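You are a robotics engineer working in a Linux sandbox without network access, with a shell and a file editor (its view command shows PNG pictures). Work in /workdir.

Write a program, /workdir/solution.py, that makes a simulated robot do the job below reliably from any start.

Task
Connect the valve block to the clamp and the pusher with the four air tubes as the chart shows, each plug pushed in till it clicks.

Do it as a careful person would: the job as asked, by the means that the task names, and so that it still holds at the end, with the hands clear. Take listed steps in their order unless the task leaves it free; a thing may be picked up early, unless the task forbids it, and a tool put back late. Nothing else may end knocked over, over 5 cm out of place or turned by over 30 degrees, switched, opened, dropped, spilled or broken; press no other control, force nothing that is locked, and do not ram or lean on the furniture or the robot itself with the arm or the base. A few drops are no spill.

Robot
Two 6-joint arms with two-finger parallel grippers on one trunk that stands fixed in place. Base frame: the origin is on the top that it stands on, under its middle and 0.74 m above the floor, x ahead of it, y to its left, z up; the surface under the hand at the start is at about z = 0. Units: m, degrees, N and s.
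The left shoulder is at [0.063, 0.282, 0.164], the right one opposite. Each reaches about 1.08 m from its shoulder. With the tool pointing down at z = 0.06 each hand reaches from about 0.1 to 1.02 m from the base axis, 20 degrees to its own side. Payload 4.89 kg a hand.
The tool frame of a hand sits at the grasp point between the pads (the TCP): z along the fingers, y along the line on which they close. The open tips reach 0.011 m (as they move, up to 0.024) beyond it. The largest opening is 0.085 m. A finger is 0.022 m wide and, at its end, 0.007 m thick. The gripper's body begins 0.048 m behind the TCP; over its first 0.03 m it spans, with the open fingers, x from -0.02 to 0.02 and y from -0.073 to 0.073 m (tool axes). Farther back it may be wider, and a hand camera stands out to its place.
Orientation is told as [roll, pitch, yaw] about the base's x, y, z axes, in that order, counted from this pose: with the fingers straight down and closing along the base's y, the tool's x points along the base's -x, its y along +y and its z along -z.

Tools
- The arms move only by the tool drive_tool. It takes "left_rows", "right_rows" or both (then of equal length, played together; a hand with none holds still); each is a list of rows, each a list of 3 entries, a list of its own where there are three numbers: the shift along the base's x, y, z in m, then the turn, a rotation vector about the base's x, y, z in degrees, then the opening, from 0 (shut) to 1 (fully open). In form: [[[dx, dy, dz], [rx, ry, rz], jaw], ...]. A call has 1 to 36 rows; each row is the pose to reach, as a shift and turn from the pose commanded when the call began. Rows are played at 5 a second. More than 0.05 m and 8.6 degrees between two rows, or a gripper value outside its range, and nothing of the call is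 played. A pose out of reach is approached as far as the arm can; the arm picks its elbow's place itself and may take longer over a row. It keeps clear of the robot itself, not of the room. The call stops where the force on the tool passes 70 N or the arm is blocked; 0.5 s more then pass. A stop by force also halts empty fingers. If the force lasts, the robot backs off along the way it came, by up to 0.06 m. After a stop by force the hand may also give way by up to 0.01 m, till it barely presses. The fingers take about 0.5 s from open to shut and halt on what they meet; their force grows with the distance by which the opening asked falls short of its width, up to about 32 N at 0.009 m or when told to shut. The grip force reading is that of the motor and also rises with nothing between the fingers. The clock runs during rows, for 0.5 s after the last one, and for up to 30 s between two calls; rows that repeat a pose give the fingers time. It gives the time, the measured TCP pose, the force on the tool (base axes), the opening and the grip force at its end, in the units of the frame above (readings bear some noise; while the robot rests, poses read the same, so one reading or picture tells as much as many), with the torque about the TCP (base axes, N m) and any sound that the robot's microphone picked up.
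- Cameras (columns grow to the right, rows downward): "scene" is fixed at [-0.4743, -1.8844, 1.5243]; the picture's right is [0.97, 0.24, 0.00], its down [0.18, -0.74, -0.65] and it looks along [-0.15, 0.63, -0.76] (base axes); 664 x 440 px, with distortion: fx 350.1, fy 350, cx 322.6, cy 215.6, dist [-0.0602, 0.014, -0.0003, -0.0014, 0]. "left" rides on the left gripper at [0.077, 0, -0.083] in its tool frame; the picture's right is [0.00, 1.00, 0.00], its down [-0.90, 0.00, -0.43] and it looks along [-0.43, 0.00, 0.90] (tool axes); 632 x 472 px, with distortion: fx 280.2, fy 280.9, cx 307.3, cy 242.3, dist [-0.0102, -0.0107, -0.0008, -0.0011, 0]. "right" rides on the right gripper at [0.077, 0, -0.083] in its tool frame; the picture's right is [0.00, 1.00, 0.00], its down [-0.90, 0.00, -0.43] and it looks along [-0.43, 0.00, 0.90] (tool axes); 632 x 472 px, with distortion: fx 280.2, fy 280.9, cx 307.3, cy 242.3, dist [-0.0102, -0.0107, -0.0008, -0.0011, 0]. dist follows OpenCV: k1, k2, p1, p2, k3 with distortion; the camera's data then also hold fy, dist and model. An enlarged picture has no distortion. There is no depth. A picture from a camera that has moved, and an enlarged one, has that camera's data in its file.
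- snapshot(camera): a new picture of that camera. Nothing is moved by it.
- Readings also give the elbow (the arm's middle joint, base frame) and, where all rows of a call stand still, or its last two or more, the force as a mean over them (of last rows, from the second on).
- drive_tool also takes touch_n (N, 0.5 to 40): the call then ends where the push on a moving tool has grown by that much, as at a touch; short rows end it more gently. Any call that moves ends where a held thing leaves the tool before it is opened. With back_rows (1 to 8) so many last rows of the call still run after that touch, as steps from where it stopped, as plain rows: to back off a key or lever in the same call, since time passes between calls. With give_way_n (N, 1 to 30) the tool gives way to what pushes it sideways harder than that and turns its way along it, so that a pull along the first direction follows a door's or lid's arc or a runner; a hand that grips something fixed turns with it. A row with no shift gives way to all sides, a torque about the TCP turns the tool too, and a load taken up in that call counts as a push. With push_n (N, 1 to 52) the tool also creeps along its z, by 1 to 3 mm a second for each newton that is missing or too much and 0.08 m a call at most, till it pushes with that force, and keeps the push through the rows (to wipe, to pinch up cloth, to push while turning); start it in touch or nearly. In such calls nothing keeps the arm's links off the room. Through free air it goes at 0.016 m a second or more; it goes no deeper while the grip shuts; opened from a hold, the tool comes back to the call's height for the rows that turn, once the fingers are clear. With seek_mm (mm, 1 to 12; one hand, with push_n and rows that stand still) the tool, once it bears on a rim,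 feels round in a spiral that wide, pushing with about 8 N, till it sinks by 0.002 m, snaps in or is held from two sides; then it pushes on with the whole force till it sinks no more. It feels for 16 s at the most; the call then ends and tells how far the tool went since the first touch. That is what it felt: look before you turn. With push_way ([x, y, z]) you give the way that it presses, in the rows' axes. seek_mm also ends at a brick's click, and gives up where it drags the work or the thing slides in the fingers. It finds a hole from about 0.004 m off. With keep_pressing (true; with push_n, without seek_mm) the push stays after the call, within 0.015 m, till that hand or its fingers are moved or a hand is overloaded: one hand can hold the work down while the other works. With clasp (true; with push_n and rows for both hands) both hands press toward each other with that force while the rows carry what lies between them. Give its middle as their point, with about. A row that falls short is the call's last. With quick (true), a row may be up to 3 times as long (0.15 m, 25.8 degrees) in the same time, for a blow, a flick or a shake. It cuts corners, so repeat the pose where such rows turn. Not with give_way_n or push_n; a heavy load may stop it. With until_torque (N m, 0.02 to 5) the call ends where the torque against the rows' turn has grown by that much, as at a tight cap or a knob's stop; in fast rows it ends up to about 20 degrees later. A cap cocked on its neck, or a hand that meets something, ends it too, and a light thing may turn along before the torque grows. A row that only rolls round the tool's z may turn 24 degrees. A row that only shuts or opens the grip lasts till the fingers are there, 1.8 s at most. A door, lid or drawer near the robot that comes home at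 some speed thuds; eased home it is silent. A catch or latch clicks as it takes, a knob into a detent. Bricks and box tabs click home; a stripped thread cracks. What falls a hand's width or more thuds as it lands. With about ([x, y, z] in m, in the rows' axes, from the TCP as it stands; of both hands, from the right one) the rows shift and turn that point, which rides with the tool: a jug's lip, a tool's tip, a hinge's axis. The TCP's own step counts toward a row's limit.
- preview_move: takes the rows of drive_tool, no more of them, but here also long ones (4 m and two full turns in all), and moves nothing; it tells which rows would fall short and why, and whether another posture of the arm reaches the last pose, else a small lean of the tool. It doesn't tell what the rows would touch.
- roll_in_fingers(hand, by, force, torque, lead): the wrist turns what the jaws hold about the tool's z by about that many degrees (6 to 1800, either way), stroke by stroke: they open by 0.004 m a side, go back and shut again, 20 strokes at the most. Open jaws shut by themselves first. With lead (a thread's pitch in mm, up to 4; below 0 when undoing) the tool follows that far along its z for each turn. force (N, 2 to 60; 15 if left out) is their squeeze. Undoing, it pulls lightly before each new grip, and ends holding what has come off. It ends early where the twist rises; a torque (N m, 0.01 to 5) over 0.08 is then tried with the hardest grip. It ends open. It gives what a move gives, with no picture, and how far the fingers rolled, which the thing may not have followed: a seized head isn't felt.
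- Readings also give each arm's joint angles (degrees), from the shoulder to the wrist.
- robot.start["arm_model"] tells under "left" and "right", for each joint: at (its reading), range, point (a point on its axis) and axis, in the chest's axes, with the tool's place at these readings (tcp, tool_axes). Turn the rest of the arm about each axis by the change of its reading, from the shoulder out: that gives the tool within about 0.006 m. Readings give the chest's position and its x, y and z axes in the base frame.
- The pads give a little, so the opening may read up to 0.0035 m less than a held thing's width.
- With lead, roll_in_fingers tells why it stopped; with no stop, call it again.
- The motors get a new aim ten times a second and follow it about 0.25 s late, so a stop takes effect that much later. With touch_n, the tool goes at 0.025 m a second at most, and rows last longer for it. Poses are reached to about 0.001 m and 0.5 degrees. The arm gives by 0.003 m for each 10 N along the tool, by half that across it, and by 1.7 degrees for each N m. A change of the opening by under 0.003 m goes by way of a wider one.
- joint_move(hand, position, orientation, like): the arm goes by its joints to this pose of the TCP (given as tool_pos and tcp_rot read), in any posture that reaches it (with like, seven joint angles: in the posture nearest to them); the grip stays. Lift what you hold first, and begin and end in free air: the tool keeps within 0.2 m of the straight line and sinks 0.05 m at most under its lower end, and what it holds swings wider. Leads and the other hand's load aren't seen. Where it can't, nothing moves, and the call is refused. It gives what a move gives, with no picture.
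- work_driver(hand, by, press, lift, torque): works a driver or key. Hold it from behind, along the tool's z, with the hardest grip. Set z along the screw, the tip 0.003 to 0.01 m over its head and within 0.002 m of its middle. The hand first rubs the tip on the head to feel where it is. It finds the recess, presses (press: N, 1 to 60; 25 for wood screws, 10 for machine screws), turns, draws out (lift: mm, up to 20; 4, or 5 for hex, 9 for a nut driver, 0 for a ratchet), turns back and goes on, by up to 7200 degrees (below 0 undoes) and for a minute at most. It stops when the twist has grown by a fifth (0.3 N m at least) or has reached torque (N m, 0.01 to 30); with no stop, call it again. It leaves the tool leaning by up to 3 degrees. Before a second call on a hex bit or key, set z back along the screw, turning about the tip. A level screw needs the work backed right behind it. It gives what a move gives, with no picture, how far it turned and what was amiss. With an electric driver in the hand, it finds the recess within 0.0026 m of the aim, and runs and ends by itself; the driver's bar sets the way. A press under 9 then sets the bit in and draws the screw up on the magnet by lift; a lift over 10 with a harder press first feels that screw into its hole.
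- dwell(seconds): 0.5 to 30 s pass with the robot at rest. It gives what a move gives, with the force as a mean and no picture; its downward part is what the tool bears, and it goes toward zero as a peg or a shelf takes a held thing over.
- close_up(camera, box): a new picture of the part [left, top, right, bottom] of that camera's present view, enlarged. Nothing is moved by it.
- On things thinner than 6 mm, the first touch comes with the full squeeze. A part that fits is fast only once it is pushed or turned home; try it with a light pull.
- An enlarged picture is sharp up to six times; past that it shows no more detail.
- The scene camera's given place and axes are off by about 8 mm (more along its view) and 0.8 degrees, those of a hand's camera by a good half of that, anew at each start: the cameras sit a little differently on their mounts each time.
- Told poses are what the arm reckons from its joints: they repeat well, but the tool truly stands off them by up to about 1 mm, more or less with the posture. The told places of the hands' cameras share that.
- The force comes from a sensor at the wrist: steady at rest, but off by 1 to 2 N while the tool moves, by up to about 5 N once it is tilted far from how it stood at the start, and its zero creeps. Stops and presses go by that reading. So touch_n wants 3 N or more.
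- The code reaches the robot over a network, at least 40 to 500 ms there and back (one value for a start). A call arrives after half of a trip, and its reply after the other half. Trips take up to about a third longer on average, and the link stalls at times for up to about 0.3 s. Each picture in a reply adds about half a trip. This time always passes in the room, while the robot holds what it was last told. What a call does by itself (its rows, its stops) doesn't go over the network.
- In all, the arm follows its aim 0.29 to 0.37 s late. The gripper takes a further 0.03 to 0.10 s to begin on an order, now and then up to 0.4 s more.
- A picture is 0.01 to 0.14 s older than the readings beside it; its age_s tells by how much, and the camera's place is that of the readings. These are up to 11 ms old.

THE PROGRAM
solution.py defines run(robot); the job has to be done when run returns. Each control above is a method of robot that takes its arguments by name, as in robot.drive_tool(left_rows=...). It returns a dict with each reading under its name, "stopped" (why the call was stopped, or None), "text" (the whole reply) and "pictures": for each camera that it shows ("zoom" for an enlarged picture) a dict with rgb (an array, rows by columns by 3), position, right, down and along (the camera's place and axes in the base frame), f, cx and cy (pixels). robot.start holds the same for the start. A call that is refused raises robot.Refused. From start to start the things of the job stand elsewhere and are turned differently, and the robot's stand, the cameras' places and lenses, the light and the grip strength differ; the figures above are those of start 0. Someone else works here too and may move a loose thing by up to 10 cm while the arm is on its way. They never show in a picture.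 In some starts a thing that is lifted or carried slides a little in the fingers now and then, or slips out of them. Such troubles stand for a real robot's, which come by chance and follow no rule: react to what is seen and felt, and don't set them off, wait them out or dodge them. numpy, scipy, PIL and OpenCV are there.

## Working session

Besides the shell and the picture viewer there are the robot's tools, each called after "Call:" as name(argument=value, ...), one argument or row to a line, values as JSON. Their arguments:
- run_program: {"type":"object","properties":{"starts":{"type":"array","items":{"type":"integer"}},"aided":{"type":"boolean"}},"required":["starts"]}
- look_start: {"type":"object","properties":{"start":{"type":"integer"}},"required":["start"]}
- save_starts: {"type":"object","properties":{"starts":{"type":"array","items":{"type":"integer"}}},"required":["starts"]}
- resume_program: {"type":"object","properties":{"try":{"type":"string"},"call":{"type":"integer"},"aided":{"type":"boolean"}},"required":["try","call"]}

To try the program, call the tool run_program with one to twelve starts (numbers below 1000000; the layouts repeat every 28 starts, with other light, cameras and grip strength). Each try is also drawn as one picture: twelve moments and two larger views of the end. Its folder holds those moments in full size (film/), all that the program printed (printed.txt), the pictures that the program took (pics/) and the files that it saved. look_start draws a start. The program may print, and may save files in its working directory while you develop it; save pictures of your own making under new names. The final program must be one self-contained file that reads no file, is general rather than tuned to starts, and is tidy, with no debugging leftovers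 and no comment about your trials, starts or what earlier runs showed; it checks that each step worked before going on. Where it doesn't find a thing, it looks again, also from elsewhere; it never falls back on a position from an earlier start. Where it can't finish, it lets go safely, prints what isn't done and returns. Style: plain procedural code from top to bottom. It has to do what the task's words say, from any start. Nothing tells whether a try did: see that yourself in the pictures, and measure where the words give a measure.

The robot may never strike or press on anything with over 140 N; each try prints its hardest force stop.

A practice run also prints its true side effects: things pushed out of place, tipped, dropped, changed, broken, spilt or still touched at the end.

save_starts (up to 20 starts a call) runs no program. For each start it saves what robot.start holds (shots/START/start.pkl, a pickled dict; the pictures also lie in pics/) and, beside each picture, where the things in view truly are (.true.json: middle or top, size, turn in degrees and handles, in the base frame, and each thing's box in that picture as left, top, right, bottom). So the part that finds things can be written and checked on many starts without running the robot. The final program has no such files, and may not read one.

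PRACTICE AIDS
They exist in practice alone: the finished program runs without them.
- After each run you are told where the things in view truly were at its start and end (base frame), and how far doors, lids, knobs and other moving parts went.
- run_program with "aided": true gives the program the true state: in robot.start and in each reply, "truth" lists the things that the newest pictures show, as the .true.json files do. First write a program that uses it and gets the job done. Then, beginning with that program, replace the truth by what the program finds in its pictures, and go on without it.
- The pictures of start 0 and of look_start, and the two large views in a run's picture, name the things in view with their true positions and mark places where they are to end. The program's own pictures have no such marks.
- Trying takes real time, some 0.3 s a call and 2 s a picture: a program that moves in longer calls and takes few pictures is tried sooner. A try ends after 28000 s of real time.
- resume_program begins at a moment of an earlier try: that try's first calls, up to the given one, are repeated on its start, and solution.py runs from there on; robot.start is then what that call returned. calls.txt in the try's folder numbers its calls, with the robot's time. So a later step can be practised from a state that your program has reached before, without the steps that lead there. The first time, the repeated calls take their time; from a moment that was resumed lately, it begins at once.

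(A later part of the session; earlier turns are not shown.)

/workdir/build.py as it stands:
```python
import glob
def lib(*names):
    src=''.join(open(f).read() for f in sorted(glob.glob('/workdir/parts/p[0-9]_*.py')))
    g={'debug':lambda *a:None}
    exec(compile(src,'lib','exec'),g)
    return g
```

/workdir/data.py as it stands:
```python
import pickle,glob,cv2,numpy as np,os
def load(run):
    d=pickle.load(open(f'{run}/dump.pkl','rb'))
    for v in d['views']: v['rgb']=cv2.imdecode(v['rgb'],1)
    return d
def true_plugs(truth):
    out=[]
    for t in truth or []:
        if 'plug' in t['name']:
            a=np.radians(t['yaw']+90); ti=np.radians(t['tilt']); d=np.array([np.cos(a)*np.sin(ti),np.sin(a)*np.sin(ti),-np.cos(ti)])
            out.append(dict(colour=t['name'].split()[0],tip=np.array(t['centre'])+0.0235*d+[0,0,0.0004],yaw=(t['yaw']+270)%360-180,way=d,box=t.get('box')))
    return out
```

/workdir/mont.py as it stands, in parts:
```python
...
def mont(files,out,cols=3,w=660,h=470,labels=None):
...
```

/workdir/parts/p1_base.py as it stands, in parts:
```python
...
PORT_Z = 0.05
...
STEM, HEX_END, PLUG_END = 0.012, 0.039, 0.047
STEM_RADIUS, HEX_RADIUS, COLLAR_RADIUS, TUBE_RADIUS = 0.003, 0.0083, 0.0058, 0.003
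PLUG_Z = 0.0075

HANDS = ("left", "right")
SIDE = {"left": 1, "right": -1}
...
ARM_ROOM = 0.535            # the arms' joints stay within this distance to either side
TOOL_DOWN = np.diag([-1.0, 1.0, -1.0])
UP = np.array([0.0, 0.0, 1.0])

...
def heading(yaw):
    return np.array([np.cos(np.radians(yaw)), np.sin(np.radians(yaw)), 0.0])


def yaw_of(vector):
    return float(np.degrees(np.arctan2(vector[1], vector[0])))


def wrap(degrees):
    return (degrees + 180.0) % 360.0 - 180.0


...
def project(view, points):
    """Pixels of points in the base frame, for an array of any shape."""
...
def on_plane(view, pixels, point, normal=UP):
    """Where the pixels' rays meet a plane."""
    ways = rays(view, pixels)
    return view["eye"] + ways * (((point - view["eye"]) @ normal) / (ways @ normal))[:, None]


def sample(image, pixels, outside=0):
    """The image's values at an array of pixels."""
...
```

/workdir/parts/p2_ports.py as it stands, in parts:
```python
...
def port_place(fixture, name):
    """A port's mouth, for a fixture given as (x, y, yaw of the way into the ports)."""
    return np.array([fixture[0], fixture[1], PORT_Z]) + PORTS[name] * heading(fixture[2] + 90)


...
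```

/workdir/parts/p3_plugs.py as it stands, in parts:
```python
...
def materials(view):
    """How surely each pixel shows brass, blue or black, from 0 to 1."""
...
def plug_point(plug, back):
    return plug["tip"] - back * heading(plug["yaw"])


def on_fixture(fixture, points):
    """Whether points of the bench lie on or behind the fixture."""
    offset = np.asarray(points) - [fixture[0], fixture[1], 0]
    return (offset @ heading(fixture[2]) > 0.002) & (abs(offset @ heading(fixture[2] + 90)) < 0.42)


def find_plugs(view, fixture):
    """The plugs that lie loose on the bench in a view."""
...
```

View /workdir/tmp/m.png

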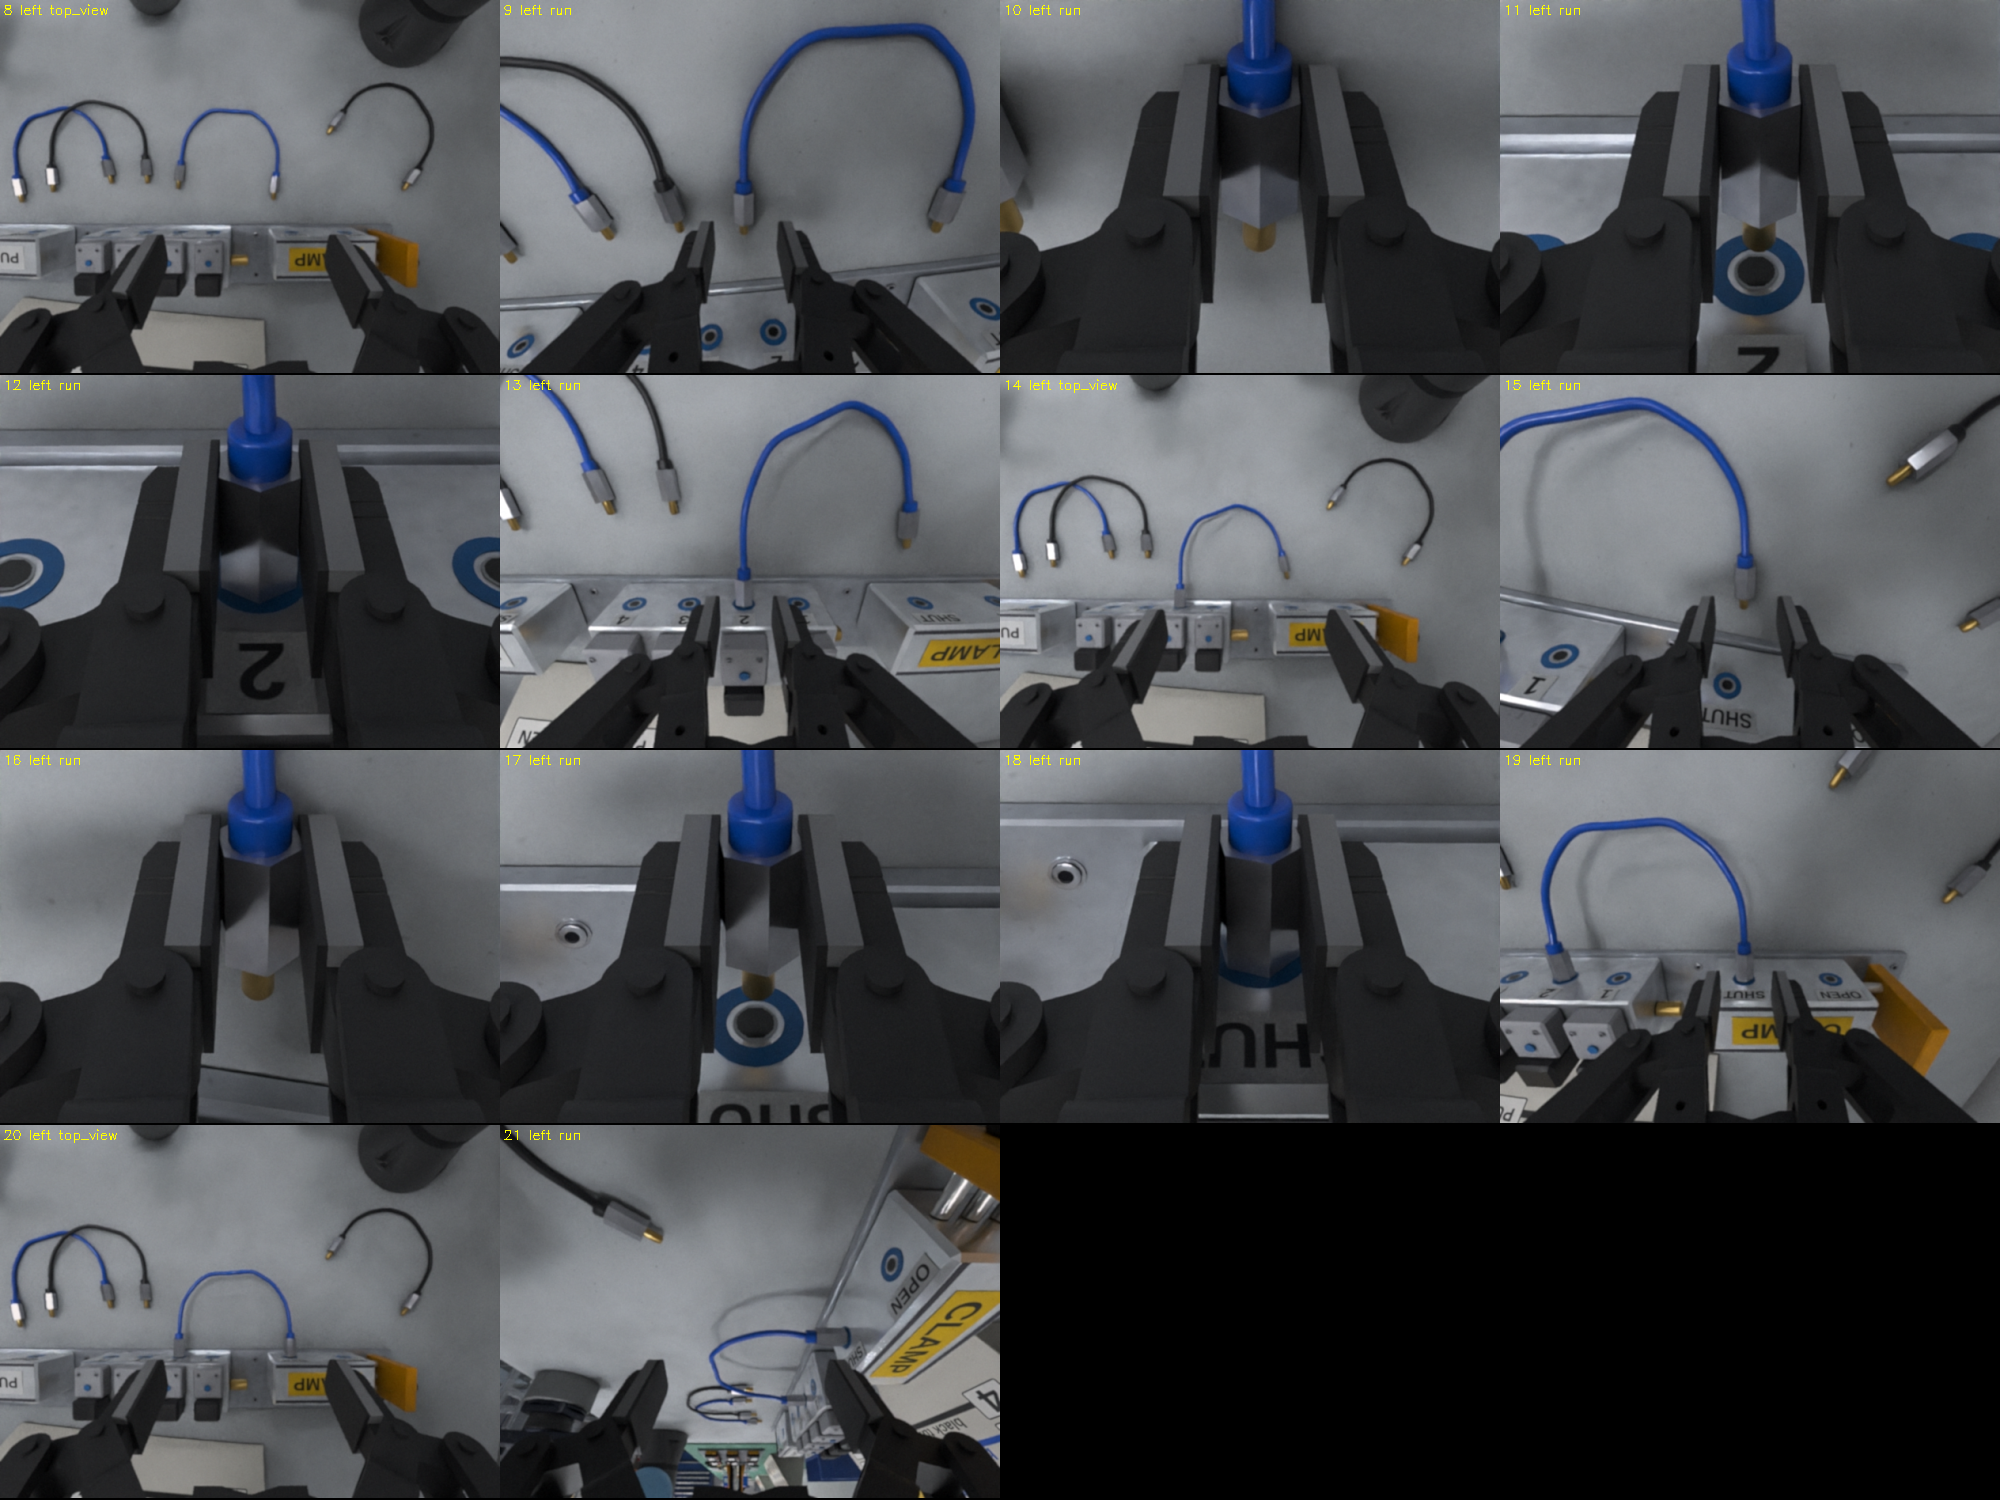

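```bash
cd /workdir && cat > parts/p4_tubes.py <<'E'
# ---------------------------------------------------------------- the tubes

def seated_plug(fixture, port, colour):
    return {"colour": colour, "port": port, "yaw": fixture[2],
            "tip": port_place(fixture, port) + STEM * heading(fixture[2])}


def tube_start(view, plug):
    """Where on the bench a plug's tube seems to leave the collar, and in which direction."""
    points = np.array([plug_point(plug, PLUG_END), plug_point(plug, PLUG_END + 0.01)])
    first, second = on_plane(view, project(view, points), TUBE_RADIUS * UP)
    return first, yaw_of(second - first)


def trace(view, plug, others):
    """Follows a plug's tube through a view. For each other plug: (cost, path) of the best way to it."""
    maps = materials(view)
    own = cv2.GaussianBlur(maps[plug["colour"]], (0, 0), 0.8)
    cover = np.maximum(maps["blue" if plug["colour"] == "black" else "black"], maps["hidden"])
    evidence = np.maximum(own, 0.6 * cv2.dilate(cover, np.ones((3, 3), np.uint8)))
    ends = [tube_start(view, end) for end in others]
    point, yaw = tube_start(view, plug)
    paths, yaws, costs = point[None, None], np.array([yaw]), np.zeros(1)
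    bends = np.arange(-24.0, 25.0, 6.0)
    best = [(np.inf, None)] * len(others)
    for step in range(1, int(1.3 * TUBE_LENGTH / TRACE_STEP)):
        yaws = yaws[:, None] + bends
        points = paths[:, -1, None] + TRACE_STEP * np.moveaxis(
            [np.cos(np.radians(yaws)), np.sin(np.radians(yaws)), 0 * yaws], 0, -1)
        costs = costs[:, None] + 1 - sample(evidence, project(view, points)) + 0.3 * (bends / 24) ** 2
        points, yaws, costs = points.reshape(-1, 3), yaws.ravel(), costs.ravel()
        order = np.argsort(costs)
        cells = np.round(np.column_stack([points[order, :2] / 0.003, yaws[order] / 12]))
        keep = order[np.sort(np.unique(cells, axis=0, return_index=True)[1])[:400]]
        paths = np.concatenate([paths[keep // len(bends)], points[keep, None]], axis=1)
        yaws, costs = yaws[keep], costs[keep]
        for k, (point, yaw) in enumerate(ends if step * TRACE_STEP > 0.75 * TUBE_LENGTH else []):
            there = (np.linalg.norm(paths[:, -1] - point, axis=1) < 0.005) & (abs(wrap(yaws - yaw + 180)) < 45)
            if there.any() and costs[there][0] / step < best[k][0]:
                best[k] = (costs[there][0] / step, paths[there][0])
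    return best


def find_tubes(view, plugs):
    """Pairs the plugs of a view by the tubes between them. Doubtful pairs are left out."""
    links = []
    for k, plug in enumerate(plugs):
        others = [end for end in plugs[k + 1:] if end["colour"] == plug["colour"]]
        if others:
            links += [{"ends": (plug, end), "cost": cost, "path": path}
                      for end, (cost, path) in zip(others, trace(view, plug, others)) if cost < 0.45]
    tubes = []
    for link in links:
        rivals = [rival["cost"] for rival in links if rival is not link
                  and any(a is b for a in rival["ends"] for b in link["ends"])]
        if link["cost"] < min(rivals, default=0.4) - 0.03:
            tubes.append(link)
    return tubes


def raised_path(view, tube):
    """A tube's path in space: it stands out level from a port and sinks toward a loose plug."""
    length = np.arange(len(tube["path"])) * TRACE_STEP
    heights = np.full(len(length), TUBE_RADIUS)
    seated = ["port" in end for end in tube["ends"]]
    for held, run in zip(seated, (length, length[::-1])):
        if held:
            heights = np.maximum(heights, np.interp(run, [0, 0.06, 0.18], [PORT_Z, 0.04, 0.04 if all(seated) else 0]))
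    share = (view["eye"][2] - heights) / (view["eye"][2] - TUBE_RADIUS)
    return view["eye"] + (tube["path"] - view["eye"]) * share[:, None]


def read_bench(view, fixture, seated):
    """What a view from above shows: plugs, tubes, and points of all that is in the fingers' way."""
    maps = materials(view)
    loose = find_plugs(view, fixture)
    plugs = [seated_plug(fixture, port, colour) for port, colour in seated.items()]
    tubes = find_tubes(view, plugs + loose)
    lying = (maps["blue"] + maps["black"] + maps["brass"] > 0.6).astype(np.uint8)
    things = []
    for tube in tubes:
        tube["path"] = raised_path(view, tube)
        if any("port" in end for end in tube["ends"]):
            cv2.polylines(lying, [project(view, tube["path"]).astype(np.int32)], False, 0, 11)
            things.append(tube["path"])
    for plug in plugs:
        cv2.line(lying, *project(view, np.array([plug["tip"], plug_point(plug, PLUG_END)])).astype(int).tolist(), 0, 15)
    for plug in plugs + loose:
        for aside in (-HEX_RADIUS, 0, HEX_RADIUS):
            backs = np.linspace(STEM, HEX_END, 7) if aside else np.linspace(0, PLUG_END, 10)
            things.append([plug_point(plug, back) + aside * heading(plug["yaw"] + 90) for back in backs])
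    rows, columns = np.nonzero(cv2.morphologyEx(lying, cv2.MORPH_OPEN, np.ones((2, 2), np.uint8)))
    spots = on_plane(view, np.column_stack([np.r_[0, columns], np.r_[0, rows]]), TUBE_RADIUS * UP)
    things.append(spots[~on_fixture(fixture, spots + 0.008 * heading(fixture[2]))])
    for tube in tubes:
        crossing = sample(maps["blue" if tube["ends"][0]["colour"] == "black" else "black"] * lying,
                          project(view, finer(tube["path"])[None]))
        tube["covered"] = (crossing > 0.7).sum() >= 2
    things = np.concatenate(things)
    return {"fixture": fixture, "tubes": tubes, "loose": loose,
            "things": things[np.unique(np.round(things / 0.002), axis=0, return_index=True)[1]]}


def finer(path):
    steps = np.arange(0, len(path) - 1, 0.25)
    return np.column_stack([np.interp(steps, np.arange(len(path)), column) for column in path.T])


E
python3 - <<'E'
s=open('/workdir/parts/p1_base.py').read()
s=s.replace("PLUG_Z = 0.0075\n","PLUG_Z = 0.0075\nTUBE_LENGTH, TRACE_STEP = 0.285, 0.006\n")
s=s.replace('TOOL_DOWN = np.diag([-1.0, 1.0, -1.0])\n','')
open('/workdir/parts/p1_base.py','w').write(s)
E
cat >> build.py <<'E'
def draw(g,v,b):
    import cv2,numpy as np
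    im=v['rgb'][:,:,::-1].copy()
    for t in b['tubes']:
        cv2.polylines(im,[g['project'](v,t['path']).astype(np.int32)],False,(0,0,255) if t['covered'] else (0,255,0),1)
        p=g['project'](v,t['path'][len(t['path'])//2]).astype(int)
        cv2.putText(im,f"{t['cost']:.2f} {len(t['path'])*6}",(int(p[0])-30,int(p[1])-6),0,0.45,(255,255,255),1)
    for p in b['loose']:
        a,c=g['project'](v,np.array([p['tip'],g['plug_point'](p,0.047)])).astype(int)
        cv2.line(im,tuple(map(int,a)),tuple(map(int,c)),(0,255,255),1)
    return im
E
cat > tmp/e3.py <<'E'
import sys,time; sys.path.insert(0,'.')
from data import *; from mont import mont; from build import lib,draw
g=lib(); globals().update(g)
ims=[];labs=[]
for s in (1,11,12,13,14,15,16,17,18,19):
    d=load(f'runs/011_start{s}')
    for v in d['views']:
        if v['by']!='run': continue
        t=time.time(); b=read_bench(v,d['job']['fixture'][v['hand']],{})
        print(s,v['n'],len(b['loose']),[(t['ends'][0]['colour'],round(t['cost'],2),len(t['path'])*6,int(t['covered'])) for t in b['tubes']],len(b['things']),round(time.time()-t,1))
        if v['n'] in (7,): ims.append(draw(g,v,b)[:340]); labs.append(f'{s}')
d=load('runs/012_start13')
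for n,seated in ((14,{'2':'blue'}),(20,{'2':'blue','CLAMP SHUT':'blue'})):
    v=d['views'][n]; b=read_bench(v,d['job']['fixture'][v['hand']],seated); ims.append(draw(g,v,b)[:340]); labs.append('13')
    print([np.round(t['path'][::8],3) for t in b['tubes'] if 'port' in t['ends'][0]])
mont(ims,'tmp/m.png',3,632,340,labs)
E
python3 tmp/e3.py
```

```text
1 7 7 [('black', np.float64(0.02), 288, 0), ('black', np.float64(0.02), 288, 0), ('blue', np.float64(0.04), 288, 1)] 4773 0.9
1 8 6 [('black', np.float64(0.02), 288, 0), ('blue', np.float64(0.04), 288, 1), ('blue', np.float64(0.02), 294, 0)] 3041 0.7
1 15 7 [('black', np.float64(0.02), 294, 0), ('black', np.float64(0.02), 288, 0), ('blue', np.float64(0.04), 294, 1)] 4448 0.9
1 16 6 [('black', np.float64(0.02), 288, 0), ('black', np.float64(0.03), 288, 0), ('blue', np.float64(0.03), 294, 1)] 3128 0.7
11 7 8 [('black', np.float64(0.02), 288, 0), ('blue', np.float64(0.03), 294, 1), ('blue', np.float64(0.03), 294, 1), ('black', np.float64(0.02), 294, 0)] 4299 1.0
11 8 6 [('blue', np.float64(0.03), 294, 1), ('black', np.float64(0.02), 288, 0)] 2772 0.7
11 15 8 [('black', np.float64(0.03), 288, 0), ('blue', np.float64(0.03), 294, 1), ('blue', np.float64(0.03), 294, 1), ('black', np.float64(0.02), 294, 0)] 4282 1.0
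11 16 5 [('black', np.float64(0.02), 294, 0), ('blue', np.float64(0.03), 294, 1)] 3120 0.5
12 7 7 [('blue', np.float64(0.02), 300, 0), ('black', np.float64(0.02), 288, 0), ('black', np.float64(0.04), 288, 1)] 3211 0.8
12 8 6 [('blue', np.float64(0.02), 294, 0), ('black', np.float64(0.02), 288, 0)] 3498 0.7
12 15 7 [('blue', np.float64(0.02), 300, 0), ('black', np.float64(0.02), 288, 0), ('black', np.float64(0.04), 288, 1)] 3156 1.0
12 16 6 [('blue', np.float64(0.02), 294, 0), ('black', np.float64(0.02), 288, 0), ('black', np.float64(0.04), 288, 1)] 2595 0.8
13 7 7 [('blue', np.float64(0.04), 294, 1), ('black', np.float64(0.02), 294, 0), ('blue', np.float64(0.02), 294, 0)] 2889 0.9
13 8 5 [('black', np.float64(0.02), 288, 0), ('blue', np.float64(0.03), 294, 1)] 3116 0.5
13 15 7 [('blue', np.float64(0.04), 294, 1), ('black', np.float64(0.02), 288, 0), ('blue', np.float64(0.02), 288, 0)] 2582 0.9
13 16 6 [('black', np.float64(0.02), 282, 0), ('blue', np.float64(0.02), 294, 0)] 2591 0.7
14 7 7 [('blue', np.float64(0.02), 288, 0), ('blue', np.float64(0.02), 294, 0), ('black', np.float64(0.03), 288, 1)] 3069 0.9
14 8 6 [('blue', np.float64(0.02), 288, 0), ('blue', np.float64(0.02), 288, 0), ('black', np.float64(0.04), 288, 1)] 2998 0.7
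14 15 7 [('blue', np.float64(0.02), 288, 0), ('blue', np.float64(0.02), 294, 0), ('black', np.float64(0.04), 288, 1)] 3092 1.0
14 16 6 [('black', np.float64(0.02), 288, 0), ('blue', np.float64(0.02), 300, 0), ('black', np.float64(0.04), 288, 1)] 2642 0.8
15 7 7 [('blue', np.float64(0.02), 294, 0), ('black', np.float64(0.04), 282, 1), ('blue', np.float64(0.02), 288, 0)] 3108 0.8
15 8 5 [('black', np.float64(0.04), 288, 1), ('blue', np.float64(0.02), 294, 0)] 2970 0.6
15 15 7 [('blue', np.float64(0.02), 294, 0), ('black', np.float64(0.04), 288, 1), ('blue', np.float64(0.02), 294, 0)] 3209 0.9
15 16 6 [('black', np.float64(0.02), 282, 0), ('blue', np.float64(0.02), 294, 0), ('black', np.float64(0.04), 282, 1)] 2548 0.7
16 7 7 [('blue', np.float64(0.04), 294, 1), ('blue', np.float64(0.09), 282, 1), ('black', np.float64(0.02), 288, 0)] 3161 0.9
16 8 6 [('blue', np.float64(0.04), 294, 1), ('blue', np.float64(0.02), 294, 0), ('black', np.float64(0.02), 288, 0)] 3893 0.7
16 15 7 [('blue', np.float64(0.04), 294, 1), ('blue', np.float64(0.19), 282, 1), ('black', np.float64(0.02), 288, 0)] 3075 0.8
16 16 6 [('blue', np.float64(0.03), 288, 1), ('black', np.float64(0.02), 294, 0), ('black', np.float64(0.02), 288, 0)] 3072 0.7
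17 7 8 [('blue', np.float64(0.29), 282, 1), ('black', np.float64(0.02), 288, 0), ('blue', np.float64(0.03), 294, 1), ('black', np.float64(0.02), 288, 0)] 3381 1.1
17 8 5 [('blue', np.float64(0.02), 288, 0), ('black', np.float64(0.02), 288, 0)] 2801 0.5
17 15 8 [('blue', np.float64(0.2), 282, 1), ('black', np.float64(0.02), 288, 0), ('blue', np.float64(0.03), 288, 1), ('black', np.float64(0.02), 288, 0)] 3428 1.1
17 16 6 [('black', np.float64(0.02), 282, 0), ('blue', np.float64(0.03), 294, 1), ('black', np.float64(0.02), 288, 0)] 2622 0.7
18 7 7 [('blue', np.float64(0.02), 288, 0), ('blue', np.float64(0.02), 294, 0), ('black', np.float64(0.02), 288, 0)] 3080 0.9
18 8 5 [('blue', np.float64(0.02), 288, 0), ('black', np.float64(0.02), 288, 0)] 2835 0.5
18 15 7 [('blue', np.float64(0.02), 288, 0), ('blue', np.float64(0.02), 294, 0), ('black', np.float64(0.02), 288, 0)] 2942 1.0
18 16 7 [('black', np.float64(0.02), 288, 0), ('blue', np.float64(0.02), 294, 0), ('black', np.float64(0.02), 288, 0)] 2947 1.0
19 7 6 [('blue', np.float64(0.02), 294, 0), ('black', np.float64(0.02), 288, 0)] 3386 0.8
19 8 4 [('black', np.float64(0.02), 288, 0)] 2843 0.4
19 15 7 [('blue', np.float64(0.2), 288, 1), ('blue', np.float64(0.02), 294, 0), ('black', np.float64(0.02), 288, 0)] 2815 0.9
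19 16 6 [('blue', np.float64(0.02), 294, 0), ('black', np.float64(0.02), 288, 0), ('black', np.float64(0.02), 288, 0)] 2798 0.7
[array([[0.369, 0.056, 0.05 ],
       [0.327, 0.056, 0.042],
       [0.285, 0.068, 0.028],
       [0.258, 0.102, 0.012],
       [0.245, 0.147, 0.003],
       [0.267, 0.189, 0.003],
       [0.31 , 0.21 , 0.003]])]
[array([[0.369, 0.056, 0.05 ],
       [0.327, 0.059, 0.042],
       [0.292, 0.083, 0.04 ],
       [0.279, 0.123, 0.04 ],
       [0.277, 0.166, 0.04 ],
       [0.302, 0.2  , 0.04 ],
       [0.34 , 0.218, 0.044]])]
```

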